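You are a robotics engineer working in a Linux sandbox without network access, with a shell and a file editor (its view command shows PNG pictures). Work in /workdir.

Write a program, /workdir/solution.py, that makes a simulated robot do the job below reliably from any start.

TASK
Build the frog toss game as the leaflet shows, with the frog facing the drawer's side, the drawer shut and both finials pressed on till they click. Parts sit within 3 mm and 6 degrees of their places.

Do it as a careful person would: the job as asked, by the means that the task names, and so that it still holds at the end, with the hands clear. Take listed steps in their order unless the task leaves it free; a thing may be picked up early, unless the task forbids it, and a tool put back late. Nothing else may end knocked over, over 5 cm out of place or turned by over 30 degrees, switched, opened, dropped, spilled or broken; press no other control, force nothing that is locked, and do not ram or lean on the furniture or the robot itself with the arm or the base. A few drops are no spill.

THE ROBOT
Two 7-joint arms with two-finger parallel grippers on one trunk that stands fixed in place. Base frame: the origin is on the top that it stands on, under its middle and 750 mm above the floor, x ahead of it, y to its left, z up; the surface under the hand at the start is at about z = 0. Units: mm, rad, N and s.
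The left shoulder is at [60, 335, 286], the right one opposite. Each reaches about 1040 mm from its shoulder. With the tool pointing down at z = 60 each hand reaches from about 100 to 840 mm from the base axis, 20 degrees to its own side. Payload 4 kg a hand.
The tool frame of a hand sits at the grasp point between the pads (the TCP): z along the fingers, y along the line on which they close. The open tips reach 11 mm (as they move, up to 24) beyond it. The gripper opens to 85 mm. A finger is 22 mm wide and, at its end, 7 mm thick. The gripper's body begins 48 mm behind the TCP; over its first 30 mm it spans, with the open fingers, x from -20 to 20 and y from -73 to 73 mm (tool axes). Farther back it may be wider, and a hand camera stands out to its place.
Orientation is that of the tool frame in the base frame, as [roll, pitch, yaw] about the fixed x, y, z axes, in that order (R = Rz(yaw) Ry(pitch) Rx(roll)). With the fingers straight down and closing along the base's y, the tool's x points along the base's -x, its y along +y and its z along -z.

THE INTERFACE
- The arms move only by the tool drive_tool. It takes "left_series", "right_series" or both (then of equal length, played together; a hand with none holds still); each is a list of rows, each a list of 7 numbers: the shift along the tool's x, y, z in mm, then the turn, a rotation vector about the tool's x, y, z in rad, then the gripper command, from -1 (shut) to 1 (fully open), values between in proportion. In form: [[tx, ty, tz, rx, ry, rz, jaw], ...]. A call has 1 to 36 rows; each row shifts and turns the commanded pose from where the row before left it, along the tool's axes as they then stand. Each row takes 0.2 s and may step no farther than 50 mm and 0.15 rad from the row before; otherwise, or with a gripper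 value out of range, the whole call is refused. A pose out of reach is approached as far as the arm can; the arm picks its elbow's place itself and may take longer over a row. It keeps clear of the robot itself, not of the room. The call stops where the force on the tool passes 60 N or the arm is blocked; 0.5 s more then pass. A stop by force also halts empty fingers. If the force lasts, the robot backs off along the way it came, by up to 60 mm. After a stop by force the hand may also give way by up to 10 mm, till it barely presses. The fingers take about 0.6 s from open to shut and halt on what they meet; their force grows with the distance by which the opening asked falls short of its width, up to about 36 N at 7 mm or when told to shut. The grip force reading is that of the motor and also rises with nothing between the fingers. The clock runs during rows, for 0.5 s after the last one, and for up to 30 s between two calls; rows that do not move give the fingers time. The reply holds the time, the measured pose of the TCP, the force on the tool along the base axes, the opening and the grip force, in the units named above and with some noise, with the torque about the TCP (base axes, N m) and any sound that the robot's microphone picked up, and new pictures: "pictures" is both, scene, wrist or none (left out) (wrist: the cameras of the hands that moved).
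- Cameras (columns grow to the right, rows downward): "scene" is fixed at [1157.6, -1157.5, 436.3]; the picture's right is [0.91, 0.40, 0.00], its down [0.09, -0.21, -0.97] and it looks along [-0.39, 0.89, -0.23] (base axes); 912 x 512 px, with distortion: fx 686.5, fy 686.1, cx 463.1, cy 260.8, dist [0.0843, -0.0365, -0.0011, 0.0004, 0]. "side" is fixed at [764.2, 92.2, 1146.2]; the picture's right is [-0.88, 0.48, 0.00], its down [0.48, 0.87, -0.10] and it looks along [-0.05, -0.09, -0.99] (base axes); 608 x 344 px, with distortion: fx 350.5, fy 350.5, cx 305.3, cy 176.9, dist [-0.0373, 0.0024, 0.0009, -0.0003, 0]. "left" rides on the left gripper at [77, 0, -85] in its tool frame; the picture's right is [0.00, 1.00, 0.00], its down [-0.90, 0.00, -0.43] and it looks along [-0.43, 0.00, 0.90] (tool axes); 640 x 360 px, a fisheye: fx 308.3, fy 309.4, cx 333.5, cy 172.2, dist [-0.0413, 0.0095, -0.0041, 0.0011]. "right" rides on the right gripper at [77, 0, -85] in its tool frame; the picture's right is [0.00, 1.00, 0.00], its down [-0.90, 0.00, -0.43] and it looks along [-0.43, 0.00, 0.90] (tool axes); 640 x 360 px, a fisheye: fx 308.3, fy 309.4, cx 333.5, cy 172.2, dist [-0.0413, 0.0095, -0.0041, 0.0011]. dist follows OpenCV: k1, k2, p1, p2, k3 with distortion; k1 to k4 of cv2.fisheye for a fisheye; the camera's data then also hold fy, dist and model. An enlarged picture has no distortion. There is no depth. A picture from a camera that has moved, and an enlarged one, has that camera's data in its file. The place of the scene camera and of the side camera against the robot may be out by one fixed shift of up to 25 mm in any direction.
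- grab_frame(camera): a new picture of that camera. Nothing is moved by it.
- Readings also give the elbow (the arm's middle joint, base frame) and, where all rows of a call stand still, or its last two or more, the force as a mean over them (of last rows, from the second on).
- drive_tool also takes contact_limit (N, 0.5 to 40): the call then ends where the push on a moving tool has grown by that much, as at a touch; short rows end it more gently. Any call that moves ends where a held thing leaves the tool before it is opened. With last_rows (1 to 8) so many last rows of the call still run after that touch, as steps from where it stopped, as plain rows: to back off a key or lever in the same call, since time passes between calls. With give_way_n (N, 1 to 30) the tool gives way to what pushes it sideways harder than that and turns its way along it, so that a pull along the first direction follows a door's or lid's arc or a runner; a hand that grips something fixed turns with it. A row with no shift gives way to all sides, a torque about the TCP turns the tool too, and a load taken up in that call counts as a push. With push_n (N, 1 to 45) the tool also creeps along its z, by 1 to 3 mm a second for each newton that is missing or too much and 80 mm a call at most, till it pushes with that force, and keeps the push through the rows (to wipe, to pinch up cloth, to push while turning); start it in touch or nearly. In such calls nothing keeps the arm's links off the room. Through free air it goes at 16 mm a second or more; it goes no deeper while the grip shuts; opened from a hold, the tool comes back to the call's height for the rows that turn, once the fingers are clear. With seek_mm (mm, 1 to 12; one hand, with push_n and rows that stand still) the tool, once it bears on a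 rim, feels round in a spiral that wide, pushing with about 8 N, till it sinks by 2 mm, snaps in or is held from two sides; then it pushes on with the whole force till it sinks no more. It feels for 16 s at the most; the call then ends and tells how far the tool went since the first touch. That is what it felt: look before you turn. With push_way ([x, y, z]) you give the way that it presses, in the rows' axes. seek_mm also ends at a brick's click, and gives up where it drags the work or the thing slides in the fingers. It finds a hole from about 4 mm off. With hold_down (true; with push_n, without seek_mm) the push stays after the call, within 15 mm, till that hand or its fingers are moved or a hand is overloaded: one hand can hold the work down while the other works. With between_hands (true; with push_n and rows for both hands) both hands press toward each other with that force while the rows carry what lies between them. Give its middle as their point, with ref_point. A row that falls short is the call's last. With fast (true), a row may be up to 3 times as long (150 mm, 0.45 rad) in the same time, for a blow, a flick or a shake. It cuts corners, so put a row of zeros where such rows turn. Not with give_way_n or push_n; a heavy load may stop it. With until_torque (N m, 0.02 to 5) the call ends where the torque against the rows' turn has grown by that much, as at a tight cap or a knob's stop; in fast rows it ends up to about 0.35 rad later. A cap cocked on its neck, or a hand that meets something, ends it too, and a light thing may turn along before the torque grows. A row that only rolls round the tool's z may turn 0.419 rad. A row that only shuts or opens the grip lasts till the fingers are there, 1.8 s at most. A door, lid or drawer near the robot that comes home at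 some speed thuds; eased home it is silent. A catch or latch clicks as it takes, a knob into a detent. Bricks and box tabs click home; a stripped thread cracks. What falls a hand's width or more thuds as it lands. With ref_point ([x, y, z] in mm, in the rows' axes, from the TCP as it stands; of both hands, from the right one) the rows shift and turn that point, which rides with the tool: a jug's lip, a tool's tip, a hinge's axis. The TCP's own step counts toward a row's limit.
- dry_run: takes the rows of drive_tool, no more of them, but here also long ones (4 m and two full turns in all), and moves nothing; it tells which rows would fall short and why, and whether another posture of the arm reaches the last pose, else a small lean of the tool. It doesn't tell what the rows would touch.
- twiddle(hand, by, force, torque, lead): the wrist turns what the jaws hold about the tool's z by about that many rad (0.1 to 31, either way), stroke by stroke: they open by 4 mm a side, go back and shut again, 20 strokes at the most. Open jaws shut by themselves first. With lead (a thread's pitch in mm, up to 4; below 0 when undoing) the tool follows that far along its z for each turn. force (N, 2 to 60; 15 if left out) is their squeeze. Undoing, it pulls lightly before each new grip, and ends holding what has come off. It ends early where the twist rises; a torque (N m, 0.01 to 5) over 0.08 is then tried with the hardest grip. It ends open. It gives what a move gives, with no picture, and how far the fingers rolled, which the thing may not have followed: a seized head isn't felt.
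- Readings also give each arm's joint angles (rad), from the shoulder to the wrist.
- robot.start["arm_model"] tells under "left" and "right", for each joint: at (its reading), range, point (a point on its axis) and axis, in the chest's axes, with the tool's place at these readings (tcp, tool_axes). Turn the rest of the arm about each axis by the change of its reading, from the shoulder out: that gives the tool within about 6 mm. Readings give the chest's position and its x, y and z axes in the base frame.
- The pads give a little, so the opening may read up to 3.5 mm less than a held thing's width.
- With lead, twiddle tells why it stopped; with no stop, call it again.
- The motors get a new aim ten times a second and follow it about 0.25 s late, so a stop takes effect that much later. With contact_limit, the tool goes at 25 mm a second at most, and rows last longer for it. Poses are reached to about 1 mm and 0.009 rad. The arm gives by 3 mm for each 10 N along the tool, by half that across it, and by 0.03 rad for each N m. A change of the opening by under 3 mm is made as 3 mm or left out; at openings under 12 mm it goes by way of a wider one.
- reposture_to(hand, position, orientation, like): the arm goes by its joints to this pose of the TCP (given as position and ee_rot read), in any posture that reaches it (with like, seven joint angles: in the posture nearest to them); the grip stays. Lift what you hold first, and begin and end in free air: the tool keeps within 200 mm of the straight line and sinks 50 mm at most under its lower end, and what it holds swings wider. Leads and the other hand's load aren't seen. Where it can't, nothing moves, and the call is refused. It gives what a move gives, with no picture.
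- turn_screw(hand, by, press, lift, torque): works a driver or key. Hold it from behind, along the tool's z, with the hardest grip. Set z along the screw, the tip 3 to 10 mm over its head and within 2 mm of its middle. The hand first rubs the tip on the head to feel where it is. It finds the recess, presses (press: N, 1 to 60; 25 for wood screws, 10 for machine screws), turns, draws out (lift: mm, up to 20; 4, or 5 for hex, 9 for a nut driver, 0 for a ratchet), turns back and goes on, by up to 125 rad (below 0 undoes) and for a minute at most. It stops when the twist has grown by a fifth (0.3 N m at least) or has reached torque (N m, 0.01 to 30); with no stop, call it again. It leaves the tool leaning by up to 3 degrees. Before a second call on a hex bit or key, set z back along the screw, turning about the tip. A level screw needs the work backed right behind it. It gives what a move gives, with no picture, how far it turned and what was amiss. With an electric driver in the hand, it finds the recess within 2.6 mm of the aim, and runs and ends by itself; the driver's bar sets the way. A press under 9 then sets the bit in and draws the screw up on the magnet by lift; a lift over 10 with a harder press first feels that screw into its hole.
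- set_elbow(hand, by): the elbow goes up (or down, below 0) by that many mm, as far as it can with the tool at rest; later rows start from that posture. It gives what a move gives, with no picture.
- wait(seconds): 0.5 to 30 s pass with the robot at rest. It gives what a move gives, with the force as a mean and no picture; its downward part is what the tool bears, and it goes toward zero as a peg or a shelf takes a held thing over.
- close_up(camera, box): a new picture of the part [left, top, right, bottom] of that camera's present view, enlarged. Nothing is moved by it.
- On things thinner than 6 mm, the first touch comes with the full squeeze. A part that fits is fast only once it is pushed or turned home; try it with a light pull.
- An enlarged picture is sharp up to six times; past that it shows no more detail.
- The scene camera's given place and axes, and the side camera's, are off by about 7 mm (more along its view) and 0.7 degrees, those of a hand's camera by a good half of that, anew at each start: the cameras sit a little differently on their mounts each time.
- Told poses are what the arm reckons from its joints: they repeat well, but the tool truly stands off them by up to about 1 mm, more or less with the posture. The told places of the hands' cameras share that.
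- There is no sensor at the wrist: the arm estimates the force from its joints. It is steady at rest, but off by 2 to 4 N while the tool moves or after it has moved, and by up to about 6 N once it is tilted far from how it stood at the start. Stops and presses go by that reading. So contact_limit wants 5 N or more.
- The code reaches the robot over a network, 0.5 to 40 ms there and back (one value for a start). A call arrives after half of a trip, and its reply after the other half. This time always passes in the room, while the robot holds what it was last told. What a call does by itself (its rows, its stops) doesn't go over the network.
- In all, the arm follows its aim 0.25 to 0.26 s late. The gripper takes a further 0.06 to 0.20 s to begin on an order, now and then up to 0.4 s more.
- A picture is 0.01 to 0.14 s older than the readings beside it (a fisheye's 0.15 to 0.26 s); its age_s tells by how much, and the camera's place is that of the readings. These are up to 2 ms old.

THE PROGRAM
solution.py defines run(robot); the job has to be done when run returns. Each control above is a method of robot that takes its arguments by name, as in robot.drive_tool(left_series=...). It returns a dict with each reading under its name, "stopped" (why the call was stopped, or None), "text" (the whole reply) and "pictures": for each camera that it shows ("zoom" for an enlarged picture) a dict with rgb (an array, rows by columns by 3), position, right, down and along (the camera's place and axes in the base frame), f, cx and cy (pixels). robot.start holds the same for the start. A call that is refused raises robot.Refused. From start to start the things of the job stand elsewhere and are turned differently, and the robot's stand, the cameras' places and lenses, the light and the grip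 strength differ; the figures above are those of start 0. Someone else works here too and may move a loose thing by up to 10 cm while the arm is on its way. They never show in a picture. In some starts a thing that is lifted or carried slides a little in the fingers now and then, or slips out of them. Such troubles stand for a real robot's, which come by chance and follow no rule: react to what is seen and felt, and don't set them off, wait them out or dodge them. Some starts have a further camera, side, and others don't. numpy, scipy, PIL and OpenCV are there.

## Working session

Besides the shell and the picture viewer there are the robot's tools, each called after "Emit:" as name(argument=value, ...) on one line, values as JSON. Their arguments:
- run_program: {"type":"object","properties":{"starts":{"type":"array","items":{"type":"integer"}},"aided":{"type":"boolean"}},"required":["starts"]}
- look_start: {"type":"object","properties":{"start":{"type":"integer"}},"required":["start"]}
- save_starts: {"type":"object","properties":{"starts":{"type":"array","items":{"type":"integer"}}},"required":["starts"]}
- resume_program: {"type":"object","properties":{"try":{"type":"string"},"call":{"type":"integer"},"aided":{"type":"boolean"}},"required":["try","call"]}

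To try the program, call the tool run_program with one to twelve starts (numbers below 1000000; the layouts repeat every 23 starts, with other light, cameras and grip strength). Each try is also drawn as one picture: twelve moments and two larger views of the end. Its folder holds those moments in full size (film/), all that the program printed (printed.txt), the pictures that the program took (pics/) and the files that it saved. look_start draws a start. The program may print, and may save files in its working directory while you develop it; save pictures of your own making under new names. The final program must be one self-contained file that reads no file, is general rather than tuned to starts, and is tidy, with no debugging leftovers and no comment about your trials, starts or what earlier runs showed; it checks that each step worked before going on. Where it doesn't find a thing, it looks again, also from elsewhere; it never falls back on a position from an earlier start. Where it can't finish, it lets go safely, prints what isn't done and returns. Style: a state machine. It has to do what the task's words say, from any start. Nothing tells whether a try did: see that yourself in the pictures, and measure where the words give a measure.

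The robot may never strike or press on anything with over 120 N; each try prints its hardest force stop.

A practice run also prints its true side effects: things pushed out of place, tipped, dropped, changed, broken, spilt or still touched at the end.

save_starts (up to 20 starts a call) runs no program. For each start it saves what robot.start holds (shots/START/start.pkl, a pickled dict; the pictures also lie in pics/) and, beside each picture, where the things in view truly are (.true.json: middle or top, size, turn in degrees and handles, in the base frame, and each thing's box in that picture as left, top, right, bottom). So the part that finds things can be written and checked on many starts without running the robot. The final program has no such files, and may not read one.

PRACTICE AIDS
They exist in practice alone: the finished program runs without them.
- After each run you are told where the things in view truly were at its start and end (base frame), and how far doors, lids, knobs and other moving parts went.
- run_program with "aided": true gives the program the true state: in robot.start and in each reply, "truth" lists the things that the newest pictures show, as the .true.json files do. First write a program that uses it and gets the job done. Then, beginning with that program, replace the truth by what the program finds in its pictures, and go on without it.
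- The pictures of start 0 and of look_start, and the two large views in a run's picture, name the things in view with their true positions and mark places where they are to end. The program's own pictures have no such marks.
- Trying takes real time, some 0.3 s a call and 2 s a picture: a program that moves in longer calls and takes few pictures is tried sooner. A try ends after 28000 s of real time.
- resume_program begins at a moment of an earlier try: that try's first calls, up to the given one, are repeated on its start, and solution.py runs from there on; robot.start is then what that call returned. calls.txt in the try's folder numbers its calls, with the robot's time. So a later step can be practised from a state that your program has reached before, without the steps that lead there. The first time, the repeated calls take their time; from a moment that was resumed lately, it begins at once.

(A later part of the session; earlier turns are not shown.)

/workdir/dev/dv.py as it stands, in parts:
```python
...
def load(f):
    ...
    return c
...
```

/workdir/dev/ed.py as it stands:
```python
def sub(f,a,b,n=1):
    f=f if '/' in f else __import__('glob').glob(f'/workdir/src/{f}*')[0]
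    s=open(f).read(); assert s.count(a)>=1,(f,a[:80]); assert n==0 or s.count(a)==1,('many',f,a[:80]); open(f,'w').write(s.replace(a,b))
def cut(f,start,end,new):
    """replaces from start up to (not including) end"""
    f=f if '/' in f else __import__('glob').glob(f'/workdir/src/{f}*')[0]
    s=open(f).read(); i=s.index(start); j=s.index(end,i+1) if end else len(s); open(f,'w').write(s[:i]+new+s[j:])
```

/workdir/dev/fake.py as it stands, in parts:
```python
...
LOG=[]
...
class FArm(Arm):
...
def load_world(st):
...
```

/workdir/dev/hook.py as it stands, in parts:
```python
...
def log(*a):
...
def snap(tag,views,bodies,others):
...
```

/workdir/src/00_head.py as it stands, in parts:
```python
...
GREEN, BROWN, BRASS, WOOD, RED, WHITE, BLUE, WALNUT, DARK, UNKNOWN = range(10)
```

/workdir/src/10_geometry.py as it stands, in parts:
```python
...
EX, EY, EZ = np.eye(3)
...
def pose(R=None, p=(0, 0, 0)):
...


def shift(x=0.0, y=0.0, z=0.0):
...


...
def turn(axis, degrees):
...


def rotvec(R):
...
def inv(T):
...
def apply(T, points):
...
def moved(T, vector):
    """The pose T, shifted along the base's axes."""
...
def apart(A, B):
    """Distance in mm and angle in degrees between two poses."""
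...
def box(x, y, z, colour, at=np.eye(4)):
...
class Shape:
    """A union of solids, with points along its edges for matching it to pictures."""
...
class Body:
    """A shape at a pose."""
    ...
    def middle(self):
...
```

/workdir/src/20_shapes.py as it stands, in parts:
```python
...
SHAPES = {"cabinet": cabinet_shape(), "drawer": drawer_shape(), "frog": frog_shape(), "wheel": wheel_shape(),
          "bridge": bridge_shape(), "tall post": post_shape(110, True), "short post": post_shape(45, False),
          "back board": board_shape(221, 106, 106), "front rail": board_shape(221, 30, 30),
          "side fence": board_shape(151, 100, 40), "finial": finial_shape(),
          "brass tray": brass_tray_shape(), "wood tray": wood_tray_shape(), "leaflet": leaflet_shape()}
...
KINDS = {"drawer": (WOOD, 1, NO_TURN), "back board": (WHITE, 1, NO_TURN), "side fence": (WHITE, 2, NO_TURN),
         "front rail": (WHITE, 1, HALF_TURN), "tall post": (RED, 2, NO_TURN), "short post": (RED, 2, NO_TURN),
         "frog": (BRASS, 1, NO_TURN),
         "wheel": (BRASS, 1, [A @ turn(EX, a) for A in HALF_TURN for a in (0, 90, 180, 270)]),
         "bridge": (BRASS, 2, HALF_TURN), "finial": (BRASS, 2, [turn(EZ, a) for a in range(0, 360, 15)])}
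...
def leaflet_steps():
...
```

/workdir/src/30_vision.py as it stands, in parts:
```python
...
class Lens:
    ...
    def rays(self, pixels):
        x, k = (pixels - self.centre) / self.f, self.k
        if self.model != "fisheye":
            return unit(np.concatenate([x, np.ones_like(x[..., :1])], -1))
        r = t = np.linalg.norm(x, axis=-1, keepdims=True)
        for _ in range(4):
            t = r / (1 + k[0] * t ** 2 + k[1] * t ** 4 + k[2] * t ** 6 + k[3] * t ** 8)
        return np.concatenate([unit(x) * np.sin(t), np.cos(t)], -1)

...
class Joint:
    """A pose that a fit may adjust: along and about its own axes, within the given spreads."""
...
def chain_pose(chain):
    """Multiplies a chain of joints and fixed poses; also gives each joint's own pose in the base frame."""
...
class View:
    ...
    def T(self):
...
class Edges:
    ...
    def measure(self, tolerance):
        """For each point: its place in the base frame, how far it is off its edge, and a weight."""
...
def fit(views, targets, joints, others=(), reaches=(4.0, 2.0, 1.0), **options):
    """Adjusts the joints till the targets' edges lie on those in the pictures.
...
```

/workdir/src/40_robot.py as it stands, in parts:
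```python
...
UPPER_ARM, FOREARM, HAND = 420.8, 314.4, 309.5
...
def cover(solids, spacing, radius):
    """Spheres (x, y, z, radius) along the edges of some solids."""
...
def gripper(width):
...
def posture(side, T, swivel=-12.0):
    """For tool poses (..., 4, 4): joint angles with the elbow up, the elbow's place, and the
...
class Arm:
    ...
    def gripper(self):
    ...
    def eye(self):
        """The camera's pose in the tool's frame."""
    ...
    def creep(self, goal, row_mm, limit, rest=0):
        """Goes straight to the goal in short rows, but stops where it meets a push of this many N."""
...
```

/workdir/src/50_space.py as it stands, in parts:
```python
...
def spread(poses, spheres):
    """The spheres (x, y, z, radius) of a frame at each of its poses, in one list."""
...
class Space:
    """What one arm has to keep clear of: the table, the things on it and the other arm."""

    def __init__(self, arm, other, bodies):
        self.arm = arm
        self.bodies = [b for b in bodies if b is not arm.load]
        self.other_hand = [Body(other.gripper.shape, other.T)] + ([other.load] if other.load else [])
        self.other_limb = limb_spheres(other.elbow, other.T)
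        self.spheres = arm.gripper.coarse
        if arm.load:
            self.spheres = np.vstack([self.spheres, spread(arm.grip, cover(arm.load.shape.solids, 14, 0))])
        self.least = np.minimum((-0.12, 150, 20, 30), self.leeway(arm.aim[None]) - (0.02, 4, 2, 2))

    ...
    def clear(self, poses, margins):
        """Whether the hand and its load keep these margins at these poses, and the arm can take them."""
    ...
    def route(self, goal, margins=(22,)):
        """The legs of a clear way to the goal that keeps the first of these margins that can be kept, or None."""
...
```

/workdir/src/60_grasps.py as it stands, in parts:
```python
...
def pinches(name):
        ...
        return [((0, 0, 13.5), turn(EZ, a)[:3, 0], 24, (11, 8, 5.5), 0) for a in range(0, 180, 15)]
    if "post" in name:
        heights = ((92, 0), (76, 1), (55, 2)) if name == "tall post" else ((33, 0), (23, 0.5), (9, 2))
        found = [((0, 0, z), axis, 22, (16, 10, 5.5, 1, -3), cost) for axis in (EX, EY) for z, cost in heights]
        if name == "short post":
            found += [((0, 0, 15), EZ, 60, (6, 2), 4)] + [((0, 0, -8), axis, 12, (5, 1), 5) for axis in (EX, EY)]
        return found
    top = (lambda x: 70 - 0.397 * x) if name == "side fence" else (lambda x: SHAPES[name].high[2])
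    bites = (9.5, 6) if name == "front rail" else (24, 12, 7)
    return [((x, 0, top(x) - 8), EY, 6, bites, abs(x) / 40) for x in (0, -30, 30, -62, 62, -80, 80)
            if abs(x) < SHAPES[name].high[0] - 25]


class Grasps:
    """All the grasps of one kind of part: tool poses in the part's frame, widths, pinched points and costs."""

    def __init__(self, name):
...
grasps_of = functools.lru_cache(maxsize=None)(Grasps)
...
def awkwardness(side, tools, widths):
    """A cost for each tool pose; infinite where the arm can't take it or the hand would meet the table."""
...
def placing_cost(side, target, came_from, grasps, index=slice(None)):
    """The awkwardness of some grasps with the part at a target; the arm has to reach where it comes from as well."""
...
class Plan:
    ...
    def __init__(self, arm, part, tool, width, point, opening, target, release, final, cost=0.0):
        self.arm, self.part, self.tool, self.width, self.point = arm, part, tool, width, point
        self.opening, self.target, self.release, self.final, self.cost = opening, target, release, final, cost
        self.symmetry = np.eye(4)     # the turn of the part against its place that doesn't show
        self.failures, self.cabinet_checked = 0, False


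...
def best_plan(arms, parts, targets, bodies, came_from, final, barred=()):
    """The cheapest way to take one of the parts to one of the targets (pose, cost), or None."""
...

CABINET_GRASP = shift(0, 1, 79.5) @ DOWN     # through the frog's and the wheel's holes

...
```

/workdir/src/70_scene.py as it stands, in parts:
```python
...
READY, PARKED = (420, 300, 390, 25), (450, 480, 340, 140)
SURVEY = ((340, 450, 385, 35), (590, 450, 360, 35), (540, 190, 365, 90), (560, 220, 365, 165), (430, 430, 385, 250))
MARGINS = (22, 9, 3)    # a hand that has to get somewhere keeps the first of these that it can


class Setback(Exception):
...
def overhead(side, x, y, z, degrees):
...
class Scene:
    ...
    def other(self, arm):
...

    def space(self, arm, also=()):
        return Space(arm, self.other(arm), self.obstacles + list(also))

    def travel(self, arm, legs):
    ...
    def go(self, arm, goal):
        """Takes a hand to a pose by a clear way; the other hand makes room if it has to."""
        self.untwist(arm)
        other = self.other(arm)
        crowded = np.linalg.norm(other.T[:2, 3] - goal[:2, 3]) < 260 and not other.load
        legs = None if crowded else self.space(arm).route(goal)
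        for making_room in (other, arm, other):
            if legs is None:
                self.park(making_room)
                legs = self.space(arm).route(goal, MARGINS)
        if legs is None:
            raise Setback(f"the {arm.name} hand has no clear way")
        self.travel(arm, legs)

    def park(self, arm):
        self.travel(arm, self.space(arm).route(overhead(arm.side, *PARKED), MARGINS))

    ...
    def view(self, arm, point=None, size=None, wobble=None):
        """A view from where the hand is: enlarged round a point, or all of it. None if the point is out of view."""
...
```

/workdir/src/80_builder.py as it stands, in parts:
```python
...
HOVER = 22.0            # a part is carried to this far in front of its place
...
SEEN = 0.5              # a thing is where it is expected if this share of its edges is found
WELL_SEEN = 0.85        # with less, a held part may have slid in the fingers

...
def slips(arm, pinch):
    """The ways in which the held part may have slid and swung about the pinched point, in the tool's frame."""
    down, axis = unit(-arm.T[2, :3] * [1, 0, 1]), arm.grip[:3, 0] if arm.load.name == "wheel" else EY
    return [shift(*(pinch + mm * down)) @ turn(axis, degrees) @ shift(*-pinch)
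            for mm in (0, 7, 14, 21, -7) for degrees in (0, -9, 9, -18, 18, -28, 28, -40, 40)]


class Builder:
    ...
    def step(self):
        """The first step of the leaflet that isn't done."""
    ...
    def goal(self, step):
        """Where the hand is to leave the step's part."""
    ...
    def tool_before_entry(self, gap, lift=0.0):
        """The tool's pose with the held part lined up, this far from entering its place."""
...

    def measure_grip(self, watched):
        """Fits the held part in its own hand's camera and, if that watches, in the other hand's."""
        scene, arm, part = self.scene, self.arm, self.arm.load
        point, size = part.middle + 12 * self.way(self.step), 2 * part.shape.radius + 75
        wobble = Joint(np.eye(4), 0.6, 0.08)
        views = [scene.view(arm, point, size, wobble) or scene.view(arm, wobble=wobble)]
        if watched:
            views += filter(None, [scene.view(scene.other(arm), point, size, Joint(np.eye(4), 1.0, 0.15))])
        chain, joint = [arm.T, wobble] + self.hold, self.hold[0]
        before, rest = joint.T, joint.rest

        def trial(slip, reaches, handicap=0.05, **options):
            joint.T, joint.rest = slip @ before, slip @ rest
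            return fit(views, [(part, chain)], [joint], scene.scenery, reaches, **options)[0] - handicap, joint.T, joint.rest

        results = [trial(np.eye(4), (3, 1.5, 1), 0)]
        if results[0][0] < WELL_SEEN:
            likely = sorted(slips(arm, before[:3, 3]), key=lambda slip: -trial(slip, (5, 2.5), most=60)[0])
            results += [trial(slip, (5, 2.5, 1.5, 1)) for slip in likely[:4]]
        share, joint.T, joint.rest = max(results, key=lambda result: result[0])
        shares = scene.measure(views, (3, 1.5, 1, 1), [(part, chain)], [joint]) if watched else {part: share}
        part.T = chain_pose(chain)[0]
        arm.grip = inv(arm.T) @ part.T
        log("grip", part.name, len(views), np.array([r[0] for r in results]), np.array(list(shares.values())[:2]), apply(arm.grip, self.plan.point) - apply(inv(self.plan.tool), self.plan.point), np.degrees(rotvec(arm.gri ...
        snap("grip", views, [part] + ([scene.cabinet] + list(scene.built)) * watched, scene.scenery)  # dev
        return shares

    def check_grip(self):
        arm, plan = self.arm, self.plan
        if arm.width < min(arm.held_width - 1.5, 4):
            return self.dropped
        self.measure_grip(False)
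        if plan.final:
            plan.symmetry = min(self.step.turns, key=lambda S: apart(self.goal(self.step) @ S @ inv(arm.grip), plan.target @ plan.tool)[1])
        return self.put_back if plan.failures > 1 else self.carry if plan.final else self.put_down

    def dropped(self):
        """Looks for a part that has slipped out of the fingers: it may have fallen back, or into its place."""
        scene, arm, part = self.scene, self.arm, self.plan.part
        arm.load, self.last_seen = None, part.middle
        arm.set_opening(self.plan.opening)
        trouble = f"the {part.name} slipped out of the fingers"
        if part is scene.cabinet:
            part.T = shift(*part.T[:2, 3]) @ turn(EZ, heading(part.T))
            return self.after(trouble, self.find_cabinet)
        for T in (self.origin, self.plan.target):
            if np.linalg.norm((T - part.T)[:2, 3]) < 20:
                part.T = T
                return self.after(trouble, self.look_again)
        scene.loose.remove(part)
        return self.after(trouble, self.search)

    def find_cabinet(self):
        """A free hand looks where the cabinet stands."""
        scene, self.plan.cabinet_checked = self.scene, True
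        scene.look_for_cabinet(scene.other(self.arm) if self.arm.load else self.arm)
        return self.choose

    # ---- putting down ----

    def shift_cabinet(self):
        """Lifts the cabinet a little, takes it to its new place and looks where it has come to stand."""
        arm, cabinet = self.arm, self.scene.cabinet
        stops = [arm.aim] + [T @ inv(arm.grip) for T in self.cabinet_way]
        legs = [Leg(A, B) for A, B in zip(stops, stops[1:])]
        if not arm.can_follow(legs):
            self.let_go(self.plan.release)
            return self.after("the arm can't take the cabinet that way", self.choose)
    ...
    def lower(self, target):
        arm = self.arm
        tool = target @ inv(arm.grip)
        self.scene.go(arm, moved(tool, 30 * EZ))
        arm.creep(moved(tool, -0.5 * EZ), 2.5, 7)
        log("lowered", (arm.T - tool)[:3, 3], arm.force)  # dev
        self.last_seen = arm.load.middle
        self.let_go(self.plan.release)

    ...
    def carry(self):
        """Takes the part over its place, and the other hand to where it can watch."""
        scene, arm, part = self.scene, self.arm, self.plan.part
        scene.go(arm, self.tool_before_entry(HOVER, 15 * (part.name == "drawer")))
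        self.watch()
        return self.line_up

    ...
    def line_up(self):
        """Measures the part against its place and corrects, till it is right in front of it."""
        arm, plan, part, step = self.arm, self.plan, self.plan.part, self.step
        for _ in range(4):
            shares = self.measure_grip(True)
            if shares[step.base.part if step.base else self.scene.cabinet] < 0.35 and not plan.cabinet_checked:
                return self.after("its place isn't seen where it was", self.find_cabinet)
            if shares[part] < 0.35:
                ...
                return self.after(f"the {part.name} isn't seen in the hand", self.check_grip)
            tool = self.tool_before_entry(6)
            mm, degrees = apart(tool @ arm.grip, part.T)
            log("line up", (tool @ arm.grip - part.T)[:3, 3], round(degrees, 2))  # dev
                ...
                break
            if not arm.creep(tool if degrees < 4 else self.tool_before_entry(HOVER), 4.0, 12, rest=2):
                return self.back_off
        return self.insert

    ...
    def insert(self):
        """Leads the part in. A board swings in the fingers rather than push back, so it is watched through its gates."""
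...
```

```bash
cd /workdir/dev && python3 - <<'EOF'
from ed import *
sub('50','''    """What one arm has to keep clear of: the table, the things on it and the other arm."""

    def __init__(self, arm, other, bodies):''','''    """What one arm has to keep clear of: the table, the things on it and the other arm.
    The sag is by how much its load may slide down in the fingers on the way."""

    def __init__(self, arm, other, bodies, sag=0.0):''')
sub('50','''            self.spheres = np.vstack([self.spheres, spread(arm.grip, cover(arm.load.shape.solids, 14, 0))])
''','''            grips = [moved(arm.grip, -mm * arm.T[2, :3]) for mm in {0.0, sag}]
            self.spheres = np.vstack([self.spheres, spread(grips, cover(arm.load.shape.solids, 14, 0))])
''')
sub('70','''    def space(self, arm, also=()):
        return Space(arm, self.other(arm), self.obstacles + list(also))
''','''    def space(self, arm, also=(), sag=0.0):
        return Space(arm, self.other(arm), self.obstacles + list(also), sag)

    def way(self, arm, goal):
        """The legs of a way with as much room as can be had, or None."""
        legs = self.space(arm, sag=SAG).route(goal, MARGINS[:2]) if arm.load else None
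        return self.space(arm).route(goal, MARGINS) if legs is None else legs
''')
sub('70','''        legs = None if crowded else self.space(arm).route(goal)
''','''        legs = None if crowded else self.space(arm, sag=SAG).route(goal)
''')
sub('70','''                legs = self.space(arm).route(goal, MARGINS)
''','''                legs = self.way(arm, goal)
''')
sub('70','self.travel(arm, self.space(arm).route(overhead(arm.side, *PARKED), MARGINS))','self.travel(arm, self.way(arm, overhead(arm.side, *PARKED)))')
sub('70','''keeps the first of these that it can
''','''keeps the first of these that it can
SAG = 24.0              # a carried part gets this much more room below it
''')
cut('80','    def measure_grip(self, watched):','    def dropped(self):','''    def check_grip(self):
        """Tells by the opening whether the part is still in the hand."""
        arm, plan = self.arm, self.plan
        if arm.width < min(arm.held_width - 1.5, 4):
            return self.dropped
        return self.put_back if plan.failures > 1 else self.carry if plan.final else self.put_down

    def measure_grip(self, ahead):
        """Fits the held part, and what lies up to the vector ahead of it, in the cameras of both hands."""
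        scene, arm, part = self.scene, self.arm, self.arm.load
        point, size = part.middle + ahead / 2, 2 * part.shape.radius + 55 + np.linalg.norm(ahead)
        wobble = Joint(np.eye(4), 0.6, 0.08)
        views = [scene.view(arm, point, size, wobble) or scene.view(arm, wobble=wobble)]
        views += filter(None, [scene.view(scene.other(arm), point, size, Joint(np.eye(4), 1.0, 0.15))])
        chain, joint = [arm.T, wobble] + self.hold, self.hold[0]
        before, rest = joint.T, joint.rest

        def trial(slip, reaches, handicap=0.05, **options):
            joint.T, joint.rest = slip @ before, slip @ rest
            return fit(views, [(part, chain)], [joint], scene.scenery, reaches, **options)[0] - handicap, joint.T, joint.rest

        results = [trial(np.eye(4), (3, 1.5, 1), 0)]
        if results[0][0] < (WELL_SEEN if len(views) > 1 else SEEN):
            likely = sorted(slips(arm, before[:3, 3]), key=lambda slip: -trial(slip, (5, 2.5), most=60)[0])
            results += [trial(slip, (5, 2.5, 1.5, 1)) for slip in likely[:4]]
        _, joint.T, joint.rest = max(results, key=lambda result: result[0])
        shares = scene.measure(views, (3, 1.5, 1, 1), [(part, chain)], [joint])
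        part.T = chain_pose(chain)[0]
        arm.grip = inv(arm.T) @ part.T
        log("grip", part.name, len(views), np.array([r[0] for r in results]), np.array(list(shares.values())[:2]), apply(arm.grip, self.plan.point) - apply(inv(self.plan.tool), self.plan.point), np.degrees(rotvec(arm.grip @ self.plan.tool)), "w", arm.width)  # dev
        snap("grip", views, [part, scene.cabinet] + list(scene.built), scene.scenery)  # dev
        return shares

    def measure_entry(self):
        """Measures the held part against its place."""
        way = self.way(self.step)
        gap = (self.tool_before_entry(0) - self.arm.T)[:3, 3] @ way
        return self.measure_grip((18 + max(gap, 0)) * way)

''')
sub('80','shares = self.measure_grip(True)','shares = self.measure_entry()')
sub('80','self.measure_grip(True)','self.measure_entry()',0)
sub('80','''            tool = self.tool_before_entry(6)
            mm, degrees''','''            plan.symmetry = min(step.turns, key=lambda S: apart(self.goal(step) @ S @ inv(arm.grip), plan.target @ plan.tool)[1])
            tool = self.tool_before_entry(6)
            mm, degrees''')
sub('80','''        scene.go(arm, self.tool_before_entry(HOVER, 15 * (part.name == "drawer")))
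''','''        hover = [self.tool_before_entry(HOVER, lift) for lift in (SAG, SAG / 2, 0)]
        scene.go(arm, next((T for T in hover if scene.space(arm).clear(T, 0)), hover[-1]))
''')
sub('80','''        scene, arm, part = self.scene, self.arm, self.plan.part
        hover =''','''        scene, arm = self.scene, self.arm
        hover =''')
sub('80','''        self.scene.go(arm, moved(tool, 30 * EZ))
''','''        self.scene.go(arm, moved(tool, (20 + SAG) * EZ))
''')
sub('80','for mm in (0, 7, 14, 21, -7)','for mm in (0, 7, 14, 21, 28, -7)')
sub('80','''            if not arm.creep(tool if degrees < 4 else self.tool_before_entry(HOVER), 4.0, 12, rest=2):
''','''            aside = np.linalg.norm(np.cross((tool - arm.T)[:3, 3], self.way(step)))
            if not arm.creep(tool if degrees < 4 and aside < 8 else self.tool_before_entry(HOVER), 5.0, 12, rest=2):
''')
sub('80','for _ in range(4):\n            shares','for _ in range(5):\n            shares')
sub('80','''WELL_SEEN = 0.85 ''','''WELL_SEEN = 0.8  ''')
EOF
sed -n 135,262p ../src/30_vision.py
```

```text
    def __init__(self, view, body, chain, others, reach, most=260, outline_only=False):
        self.view, self.chain, self.count = view, chain, 0
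        camera, shape, T = view.T, body.shape, chain_pose(chain)[0]
        eye = apply(inv(T), camera[:3, 3])
        facing = (shape.faces * (eye - shape.marks)[:, None]).sum(-1) > 0
        index = np.flatnonzero(np.where(shape.sharp, facing.any(1), facing[:, 0] != facing[:, 1]))
        index = index[view.lens.inside(view.project(apply(T, shape.marks[index])), 4)]
        index = index[np.linspace(0, len(index) - 1, min(len(index), 3 * most)).astype(int)]
        if not len(index):
            return
        to = apply(T, shape.marks[index]) - camera[:3, 3]
        depth, ray = np.linalg.norm(to, axis=1), unit(to)
        along = shape.tangents[index] @ T[:3, :3].T
        across = np.cross(along, ray)
        upright = np.linalg.norm(across, axis=1) > 0.25
        across = unit(across)
        pixel = depth / view.lens.f[0]
        aside = np.maximum(0.45, 1.2 * pixel)[:, None] * across
        scene = [Body(shape, T)] + [b for b in others if b is not body] + view.robot_parts
        hits = cast(camera[:3, 3], unit(np.vstack([to, to - aside, to + aside])), scene)
        distance, which, colour, normal = (h.reshape(3, len(index), *h.shape[1:]) for h in hits)
        own = which[1:] == 0
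        outline = own[0] != own[1]
        crease = own.all(0) & (((normal[1] * normal[2]).sum(1) < 0.6) | (colour[1] != colour[2])
                               | (np.abs(distance[1] - distance[2]) > 6 + 8 * pixel))
        covered = (~own & (distance[1:] < depth - 1)).any(0)
        wanted = outline | (crease & ((colour[1] != colour[2]) | (not outline_only)))
        keep = np.flatnonzero(upright & wanted & ~covered & (distance[0] > depth - 0.6))
        keep = keep[np.linspace(0, len(keep) - 1, min(len(keep), most)).astype(int)]
        if len(keep) < 4:
            return
        self.count, self.index, self.marks = len(keep), index[keep], shape.marks[index[keep]]
        self.depth, self.pixel, self.colours = depth[keep], pixel[keep], colour[1:, keep]
        self.own, self.across = own[:, keep], across[keep] @ camera[:3, :3]
        self.search(to[keep] @ camera[:3, :3], along[keep] @ camera[:3, :3], reach)

    def search(self, points, along, reach):
        """Finds the three best edges on a line across each point."""
        step = np.maximum(2 * reach / (self.STEPS - 1), 0.6 * self.pixel)
        t = (np.arange(self.STEPS) - self.STEPS // 2) * step[:, None]
        line = points[:, None] + t[..., None] * self.across[:, None]
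        strip = np.maximum(self.pixel, step / 2)[:, None, None] * along[:, None]
        pixels = [self.view.lens.project(line + k * strip) for k in (-1.2, 0, 1.2)]
        rgb = sum(self.view.sample(p) for p in pixels) / 3
        change = rgb[:, 2:] - rgb[:, :-2]
        tint = change - change.mean(-1, keepdims=True)
        strength = np.sqrt((change ** 2).mean(-1) + 3 * (tint ** 2).mean(-1))
        strength *= self.view.lens.inside(pixels[1])[:, 1:-1]
        a, b, c = strength[:, :-2], strength[:, 1:-1], strength[:, 2:]
        place = t[:, 2:-2] + step[:, None] * np.clip((a - c) / (2 * (a - 2 * b + c) - 1e-9), -0.5, 0.5)
        contrast = b / (25 + rgb[:, 2:-2].mean(-1))
        worth = np.where((b > a) & (b >= c), contrast ** 2 / (contrast ** 2 + 0.06 ** 2), 0) * self.plausible(rgb)
        worth *= np.sqrt(contrast / (contrast.max(1, keepdims=True) + 1e-9))
        worth *= np.abs(place) < reach + 2 * step[:, None]
        best = np.argsort(-worth, axis=1)[:, :3]
        self.places, self.worth = np.take_along_axis(place, best, 1), np.take_along_axis(worth, best, 1)

    def plausible(self, rgb):
        """For each place on the lines: whether the colours on its two sides are as expected."""
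        index, result = np.arange(2, self.STEPS - 2), 1.0
        for side, step in enumerate((-3, 3)):
            own, here, there = self.own[side, :, None], self.colours[side, :, None], self.colours[1 - side, :, None]
            match = matches(rgb[:, np.clip(index + step, 0, self.STEPS - 1)], np.where(own, here, there))
            alike = CONFUSABLE[there, here] | (there == DARK)
            result = result * np.where(own, 0.15 + 0.85 * ramp(match, 0, 0.5), 1 - 0.8 * ramp(match, 0.5, 1) * ~alike)
        return result

    def measure(self, tolerance):
        """For each point: its place in the base frame, how far it is off its edge, and a weight."""
        camera = self.view.T
        points = apply(chain_pose(self.chain)[0], self.marks)
        local = apply(inv(camera), points)
        now = (local * self.across).sum(1) * self.depth / np.linalg.norm(local, axis=1)
        off = now[:, None] - self.places
        pull = self.worth * np.exp(-0.5 * (off / np.maximum(tolerance, 0.8 * self.pixel)[:, None]) ** 2)
        total = pull.sum(1)
        return points, self.across @ camera[:3, :3].T, (pull * off).sum(1) / (total + 1e-9), total / (total + 0.15)


def normal_equations(edge_sets, joints, tolerance):
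    """Rows and right-hand side of the least-squares step for the joints."""
    column = {id(j): 6 * k for k, j in enumerate(joints)}
    rows, offs = [], []
    for edges in edge_sets:
        points, across, off, weight = edges.measure(tolerance)
        J = np.zeros((edges.count, 6 * len(joints)))
        for sign, chain in ((1, edges.chain), (-1, edges.view.chain)):
            for joint, T in chain_pose(chain)[1]:
                if id(joint) in column:
                    k = column[id(joint)]
                    J[:, k:k + 3] += sign * across @ T[:3, :3]
                    J[:, k + 3:k + 6] += sign * np.cross(points - T[:3, 3], across) @ T[:3, :3]
        noise = np.hypot(0.5 * tolerance + 0.1, 0.7 * edges.pixel) * np.sqrt(1 + edges.count / 60)
        scale = np.sqrt(weight) / noise
        rows.append(J * scale[:, None])
        offs.append(off * scale)
    rows.append(np.diag(np.concatenate([1 / j.spread for j in joints])))
    offs.append(np.concatenate([j.offset / j.spread for j in joints]))
    return np.vstack(rows), np.concatenate(offs)


def fit(views, targets, joints, others=(), reaches=(4.0, 2.0, 1.0), **options):
    """Adjusts the joints till the targets' edges lie on those in the pictures.

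    Each target is a body and the chain that gives its pose. Returns, for each target, the share of
    its expected edges that were found.
    """
    edge_sets = []
    for reach in reaches:
        scene = [b for b, _ in targets] + [b for b in others if all(b is not t for t, _ in targets)]
        for body, chain in targets:
            body.T = chain_pose(chain)[0]
        edge_sets = [Edges(view, body, chain, scene, reach, **options) for view in views for body, chain in targets]
        edge_sets = [e for e in edge_sets if e.count]
        for tolerance in np.array([0.7, 0.5, 0.35, 0.25, 0.25]) * reach:
            if joints:
                J, off = normal_equations(edge_sets, joints, tolerance)
                step = np.linalg.solve(J.T @ J, -J.T @ off)
                for k, joint in enumerate(joints):
                    joint.adjust(step[6 * k:6 * k + 6])
    shares = []
    for body, chain in targets:
        body.T = chain_pose(chain)[0]
        found = np.concatenate([np.zeros(3)] + [e.measure(0.4)[3] for e in edge_sets if e.chain is chain])
        shares.append(float(found.mean()) / 0.87)
    return shares
```

```bash
cd /workdir/dev && python3 - <<'EOF'
from ed import *
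sub('80','WELL_SEEN = 0.8  ','WELL_SEEN = 0.85 ')
sub('80','if scene.space(arm).clear(T, 0)), hover[-1]))','if posture(arm.side, T)[2] > 0.03), hover[-1]))')
# edge pinches
sub('60','''    bites = (9.5, 6) if name == "front rail" else (24, 12, 7)
    return [((x, 0, top(x) - 8), EY, 6, bites, abs(x) / 40) for x in (0, -30, 30, -62, 62, -80, 80)
            if abs(x) < SHAPES[name].high[0] - 25]
''','''    bites = (9.5, 6) if name == "front rail" else (24, 12, 7)
    found = [((x, 0, top(x) - 8), EY, 6, bites, abs(x) / 40) for x in (0, -30, 30, -50, 50, -80, 80) if abs(x) < SHAPES[name].high[0] - 25]
    if name == "front rail":     # by its edges, should it lie flat
        found += [((x, 0, 15), EZ, 30, (1.6, 0.5, -0.5), 20) for x in (-60, 60)]
    if name == "side fence":
        found += [((x, 0, top(x) / 2), turn(EY, 10.8)[:3, 2], round(top(x - 11)), (1.6, 0.5, -0.5), 20) for x in (30, 45)]
    return found
''')
sub('60','''CABINET_GRASP = shift''','''def handover_plan(arms, part, goals, bodies, came_from, barred):
    """A plan to lift a board that lies flat and to hold it up aslant, so that the other hand can take it to a goal. Or None."""
    others, face = [body for body in bodies if body is not part], np.sign(part.T[2, 1])
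    for spot, slant, giver in itertools.product(((470, 0, 330), (430, 110, 300), (430, -110, 300)), (45, 30, 58), arms):
        taker = arms[giver is arms[0]]
        normal, up = turn(EX, -slant * giver.side)[:3, :3] @ EZ * face, turn(EX, (90 - slant) * giver.side)[:3, :3] @ EZ
        held = pose(np.c_[np.cross(normal, up), normal, up], spot) @ shift(*-part.shape.middle)
        plan = best_plan([giver], [part], [(held, 0)], bodies, 30 * EZ, False, barred)
        if plan and takeover_plan(taker, Body(part.shape, held, part.name), held @ plan.tool, plan.width, goals, others, came_from):
            plan.handover = True
            return plan
    return None


def takeover_plan(arm, part, other_tool, other_width, goals, bodies, came_from):
    """A plan to take a part from the other hand, well away from that hand, and on to one of the goals."""
    half = other_width / 2 + 45
    other_hand = Body(Shape([box(48, half, (-60, 40), DARK), box((-70, 110), 85, (-HAND, -60), DARK)], 1e3), other_tool)
    return best_plan([arm], [part], [(goal, 0) for goal in goals], bodies + [other_hand], came_from, True)


CABINET_GRASP = shift''')
sub('60','''        self.failures, self.cabinet_checked = 0, False
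''','''        self.failures, self.cabinet_checked, self.handover = 0, False, False
''')
EOF
python3 - <<'EOF'
import sys; sys.path.insert(0,'/workdir/dev')
from fake import *
for L in (1,10):
  B=load_world(L); c=B[1]; c.T=shift(440,-10)@turn(EZ,-10 if L==1 else 80)
  arms=[FArm(None,'left',1),FArm(None,'right',-1)]
  steps=leaflet_steps()
  things=[b for b in B[1:] if b.name not in KINDS]+[Body(SHAPES[s.name],c.T@s.place,s.name) for s in steps[:10]]
  for name,k in (('front rail',10),('side fence',11),('side fence',12)):
    for face,deg in ((1,0),(-1,70),(1,200)):
        T=shift(600,-150 if deg==200 else 560,3)@turn(EZ,deg)@turn(EX,90*face); p=Body(SHAPES[name],T,name); LOG.clear(); t=time.time()
        st=steps[k]; goals=[c.T@st.place@S for S in st.turns]
        pl=handover_plan(arms,p,goals,things+[p],EZ*(st.stroke+22),[])
        print(L,name,face,deg,pl and (pl.arm.name,pl.target[:3,3].round()),round(time.time()-t,1),len(LOG),LOG[-2][:120] if pl else '',LOG[-1][:110])
EOF
```

```text
1 front rail 1 0 ('left', array([470.,  11., 319.])) 2.3 2 plan ('left', 'front rail', array([60.,  0., 15.]), np.int64(30), 39, 46, 'lean', 0, 45) 25.09 19 2 plan ('right', 'front rail', array([-50.,   0.,  22.]), np.int64(6), 23, 23, 'lean', 48, 20) 8.12 268 48
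1 front rail -1 70 ('left', array([470.,  11., 319.])) 1.9 2 plan ('left', 'front rail', array([-60.,   0.,  15.]), np.int64(30), 39, 46, 'lean', 0, 45) 26.47 20 2 plan ('right', 'front rail', array([50.,  0., 22.]), np.int64(6), 23, 23, 'lean', 48, 20) 8.12 268 48
1 front rail 1 200 ('right', array([470., -11., 319.])) 2.8 4 plan ('right', 'front rail', array([-60.,   0.,  15.]), np.int64(30), 39, 46, 'lean', 0, 45) 25.09 19 2 plan ('left', 'front rail', array([30.,  0., 22.]), np.int64(6), 15, 23, 'lean', 48, 20) 9.52 261 57
1 side fence 1 0 ('left', array([470.,  35., 295.])) 1.0 2 plan ('left', 'side fence', array([45.  ,  0.  , 26.07]), np.int64(57), 66, 73, 'lean', 0, 45) 25.25 30 2 plan ('right', 'side fence', array([-30.  ,   0.  ,  73.91]), np.int64(6), 23, 23, 'lean', 46, 10) 5.69 110 1
1 side fence -1 70 None 32.3 27  plan None inf 0 0
1 side fence 1 200 None 5.2 18  plan None inf 56 0
1 side fence 1 0 ('left', array([430., 145., 265.])) 11.2 11 plan ('left', 'side fence', array([45.  ,  0.  , 26.07]), np.int64(57), 66, 73, 'lean', 0, 45) 25.57 48 2 plan ('right', 'side fence', array([-30.  ,   0.  ,  73.91]), np.int64(6), 23, 23, 'lean', 46, 10) 4.56 192 2
1 side fence -1 70 ('left', array([430., 145., 265.])) 9.9 11 plan ('left', 'side fence', array([30.  ,  0.  , 29.05]), np.int64(62), 70, 78, 'lean', 10, 44) 28.4 22 1 plan ('right', 'side fence', array([-30.  ,   0.  ,  73.91]), np.int64(6), 16, 23, 'lean', 46, 10) 5.47 180 4
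1 side fence 1 200 None 5.4 18  plan None inf 56 0
10 front rail 1 0 ('left', array([430., 121., 289.])) 8.9 11 plan ('left', 'front rail', array([60.,  0., 15.]), np.int64(30), 39, 46, 'lean', 0, 45) 25.5 38 2 plan ('right', 'front rail', array([-30.,   0.,  22.]), np.int64(6), 23, 23, 'lean', 45, 0) 4.51 387 3
10 front rail -1 70 ('left', array([430., 121., 289.])) 8.8 11 plan ('left', 'front rail', array([-60.,   0.,  15.]), np.int64(30), 39, 46, 'lean', 0, 45) 26.88 40 2 plan ('right', 'front rail', array([30.,  0., 22.]), np.int64(6), 23, 23, 'lean', 45, 0) 4.51 387 3
10 front rail 1 200 ('left', array([470.,   8., 317.])) 12.0 10 plan ('left', 'front rail', array([-60.,   0.,  15.]), np.int64(30), 38, 46, 'lean', 10, 59) 30.61 33 1 plan ('right', 'front rail', array([80.,  0., 22.]), np.int64(6), 23, 23, 'lean', 33, 10) 4.81 238 11
10 side fence 1 0 ('left', array([470.,  35., 295.])) 0.8 2 plan ('left', 'side fence', array([45.  ,  0.  , 26.07]), np.int64(57), 66, 73, 'lean', 0, 45) 25.25 30 2 plan ('right', 'side fence', array([-30.  ,   0.  ,  73.91]), np.int64(6), 23, 23, 'lean', 46, 10) 4.11 144 1
10 side fence -1 70 ('left', array([470.,  35., 295.])) 2.2 2 plan ('left', 'side fence', array([30.  ,  0.  , 29.05]), np.int64(62), 71, 78, 'lean', 0, 45) 28.25 48 2 plan ('right', 'side fence', array([-50.  ,   0.  ,  81.85]), np.int64(6), 23, 15, 'lean', 45, 0) 10.42 108 23
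10 side fence 1 200 None 4.3 18  plan None inf 56 0
10 side fence 1 0 None 29.1 27  plan None inf 0 0
10 side fence -1 70 None 33.3 27  plan None inf 0 0
10 side fence 1 200 None 4.7 18  plan None inf 56 0
```

```bash
cd /workdir/dev && python3 - <<'EOF'
from ed import *
cut('60','def handover_plan(','CABINET_GRASP = shift','''def handover_plan(arms, part, goals, bodies, came_from, barred):
    """A plan to lift a board that lies flat and to hold it up aslant, so that the other hand can take it to a goal. Or None."""
    others, grasps, options = [body for body in bodies if body is not part], grasps_of(part.name), []
    for giver, taker in (arms, arms[::-1]):
        lifting = grasps.costs + awkwardness(giver.side, part.T @ grasps.tools, grasps.widths)
        placing = grasps.costs + np.min([placing_cost(taker.side, goal, came_from, grasps) for goal in goals], axis=0)
        for x, y, degrees, slant in itertools.product((400, 480), (0, -100, 100), (0, -35, 35), (45, 30, 58)):
            lean = turn(EZ, degrees) @ turn(EX, -slant * giver.side)
            normal, up = lean[:3, 2] * np.sign(part.T[2, 1]), lean[:3, 1] * -giver.side
            held = pose(np.c_[np.cross(normal, up), normal, up], (x, y, 300)) @ shift(*-part.shape.middle)
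            cost = sum((costs[usable] + awkwardness(arm.side, held @ grasps.tools[usable], grasps.widths[usable])).min(initial=np.inf)
                       for arm, costs in ((giver, lifting), (taker, placing)) for usable in [np.isfinite(costs)])
            options += [(cost, giver, taker, held)] * bool(np.isfinite(cost))
    for _, giver, taker, held in sorted(options, key=lambda option: option[0])[:24:2]:
        plan = best_plan([giver], [part], [(held, 0)], bodies, 30 * EZ, False, barred)
        if plan and takeover_plan(taker, Body(part.shape, held, part.name), held @ plan.tool, plan.width, goals, others, came_from):
            plan.handover = True
            return plan
    return None


def takeover_plan(arm, part, other_tool, other_width, goals, bodies, came_from):
    """A plan to take a part from the other hand, well away from that hand, and on to one of the goals."""
    other_hand = [Body(gripper(int(other_width)).shape, other_tool @ shift(x)) for x in (-25, 25)]
    return best_plan([arm], [part], [(goal, 0) for goal in goals], bodies + other_hand, came_from, True)


''')
EOF
cat > t14.py <<'EOF'
import sys; sys.path.insert(0,'/workdir/dev')
from fake import *
for L in (1,10):
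  B=load_world(L); c=B[1]; c.T=shift(440,-10)@turn(EZ,-10 if L==1 else 80)
  arms=[FArm(None,'left',1),FArm(None,'right',-1)]
  steps=leaflet_steps()
  things=[b for b in B[1:] if b.name not in KINDS]+[Body(SHAPES[s.name],c.T@s.place,s.name) for s in steps[:10]]
  for name,k in (('front rail',10),('side fence',11),('side fence',12)):
    for face,deg in ((1,0),(-1,70),(1,200)):
        T=shift(*((690,-60) if deg==200 else (560,540)),3)@turn(EZ,deg)@turn(EX,90*face)@shift(z=-SHAPES[name].middle[2]); p=Body(SHAPES[name],T,name); LOG.clear(); t=time.time()
        st=steps[k]; goals=[c.T@st.place@S for S in st.turns]
        pl=handover_plan(arms,p,goals,things+[p],EZ*(st.stroke+22),[])
        print(L,name,face,deg,pl and (pl.arm.name,pl.target[:3,3].round()),round(time.time()-t,1),len(LOG),[re.sub(r'array|np.int64| ','',l)[-62:] for l in LOG[-2:]])
EOF
python3 t14.py | cut -c1-230
```

```text
1 front rail 1 0 ('left', array([480.,  11., 289.])) 1.4 2 ["eft','frontrail',([60.,0.,15.]),(30),39,46,'lean',0,45)24.9262", "t','frontrail',([-30.,0.,22.]),(6),23,23,'lean',46,10)4.274106"]
1 front rail -1 70 ('left', array([480.,  11., 289.])) 1.0 2 ["t','frontrail',([-60.,0.,15.]),(30),39,46,'lean',0,45)26.29272", "ht','frontrail',([30.,0.,22.]),(6),23,23,'lean',46,10)4.274106"]
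1 front rail 1 200 ('right', array([ 480., -108.,  287.])) 3.9 2 ["ht','frontrail',([60.,0.,15.]),(30),39,46,'lean',0,58)27.84162", ",'frontrail',([-80.,0.,22.]),(6),23,23,'lean',33,10)6.13478148"]
1 side fence 1 0 ('left', array([480., 135., 265.])) 1.2 2 ["','sidefence',([45.,0.,26.07]),(57),66,73,'lean',0,45)24.93372", ",'sidefence',([-30.,0.,73.91]),(6),23,23,'lean',46,10)5.261601"]
1 side fence -1 70 ('left', array([480., 126., 258.])) 0.9 2 ["t','sidefence',([30.,0.,29.05]),(62),71,78,'lean',0,58)28.1682", "','sidefence',([-30.,0.,73.91]),(6),23,23,'lean',32,0)2.062151"]
1 side fence 1 200 ('right', array([ 480., -126.,  258.])) 0.7 2 ["','sidefence',([30.,0.,29.05]),(62),71,78,'lean',0,58)27.29492", "','sidefence',([-30.,0.,73.91]),(6),23,23,'lean',32,0)3.142161"]
1 side fence 1 0 ('left', array([480., 135., 265.])) 0.7 2 ["','sidefence',([45.,0.,26.07]),(57),66,73,'lean',0,45)24.93372", ",'sidefence',([-30.,0.,73.91]),(6),23,23,'lean',46,10)4.092171"]
1 side fence -1 70 ('left', array([480., 126., 258.])) 0.9 2 ["t','sidefence',([30.,0.,29.05]),(62),71,78,'lean',0,58)28.1682", "','sidefence',([-30.,0.,73.91]),(6),23,23,'lean',32,0)2.062671"]
1 side fence 1 200 ('right', array([ 480., -126.,  258.])) 0.7 2 ["','sidefence',([30.,0.,29.05]),(62),71,78,'lean',0,58)27.29492", "','sidefence',([-30.,0.,73.91]),(6),23,23,'lean',32,0)2.162251"]
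10 front rail 1 0 ('left', array([480.,  13., 293.])) 22.8 8 ["ft','frontrail',([60.,0.,15.]),(30),39,46,'lean',0,30)23.18282", "','frontrail',([-80.,0.,22.]),(6),23,23,'lean',60,0)9.81748243"]
10 front rail -1 70 ('left', array([480.,  13., 293.])) 23.1 8 ["t','frontrail',([-60.,0.,15.]),(30),39,46,'lean',0,30)24.57282", "t','frontrail',([80.,0.,22.]),(6),23,23,'lean',60,0)9.81748243"]
10 front rail 1 200 ('right', array([ 480., -108.,  287.])) 1.0 2 ["ht','frontrail',([60.,0.,15.]),(30),39,46,'lean',0,58)27.84162", "t','frontrail',([-30.,0.,22.]),(6),23,23,'lean',32,0)2.1448010"]
10 side fence 1 0 ('left', array([480., 135., 265.])) 0.9 2 ["','sidefence',([45.,0.,26.07]),(57),66,73,'lean',0,45)24.93372", ",'sidefence',([-30.,0.,73.91]),(6),23,23,'lean',46,10)3.692161"]
10 side fence -1 70 ('left', array([480., 126., 258.])) 0.9 2 ["t','sidefence',([30.,0.,29.05]),(62),71,78,'lean',0,58)28.1682", "','sidefence',([-30.,0.,73.91]),(6),23,23,'lean',32,0)4.911881"]
10 side fence 1 200 ('right', array([500.,  71., 265.])) 14.3 10 ["','sidefence',([45.,0.,26.07]),(57),66,73,'lean',0,45)25.51462", "'sidefence',([-30.,0.,73.91]),(6),23,23,'lean',48,20)6.7914910"]
10 side fence 1 0 None 53.3 24 [",'sidefence',([30.,0.,29.05]),(62),70,78,'lean',10,30)24.47491", 'planNoneinf34591']
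10 side fence -1 70 None 45.7 24 ["','sidefence',([45.,0.,26.07]),(57),66,73,'lean',0,30)25.77522", 'planNoneinf348140']
10 side fence 1 200 ('right', array([480., -43., 275.])) 3.2 4 ["','sidefence',([30.,0.,29.05]),(62),71,78,'lean',0,30)24.36212", "t','sidefence',([-30.,0.,73.91]),(6),23,23,'lean',60,0)7.11711"]
```

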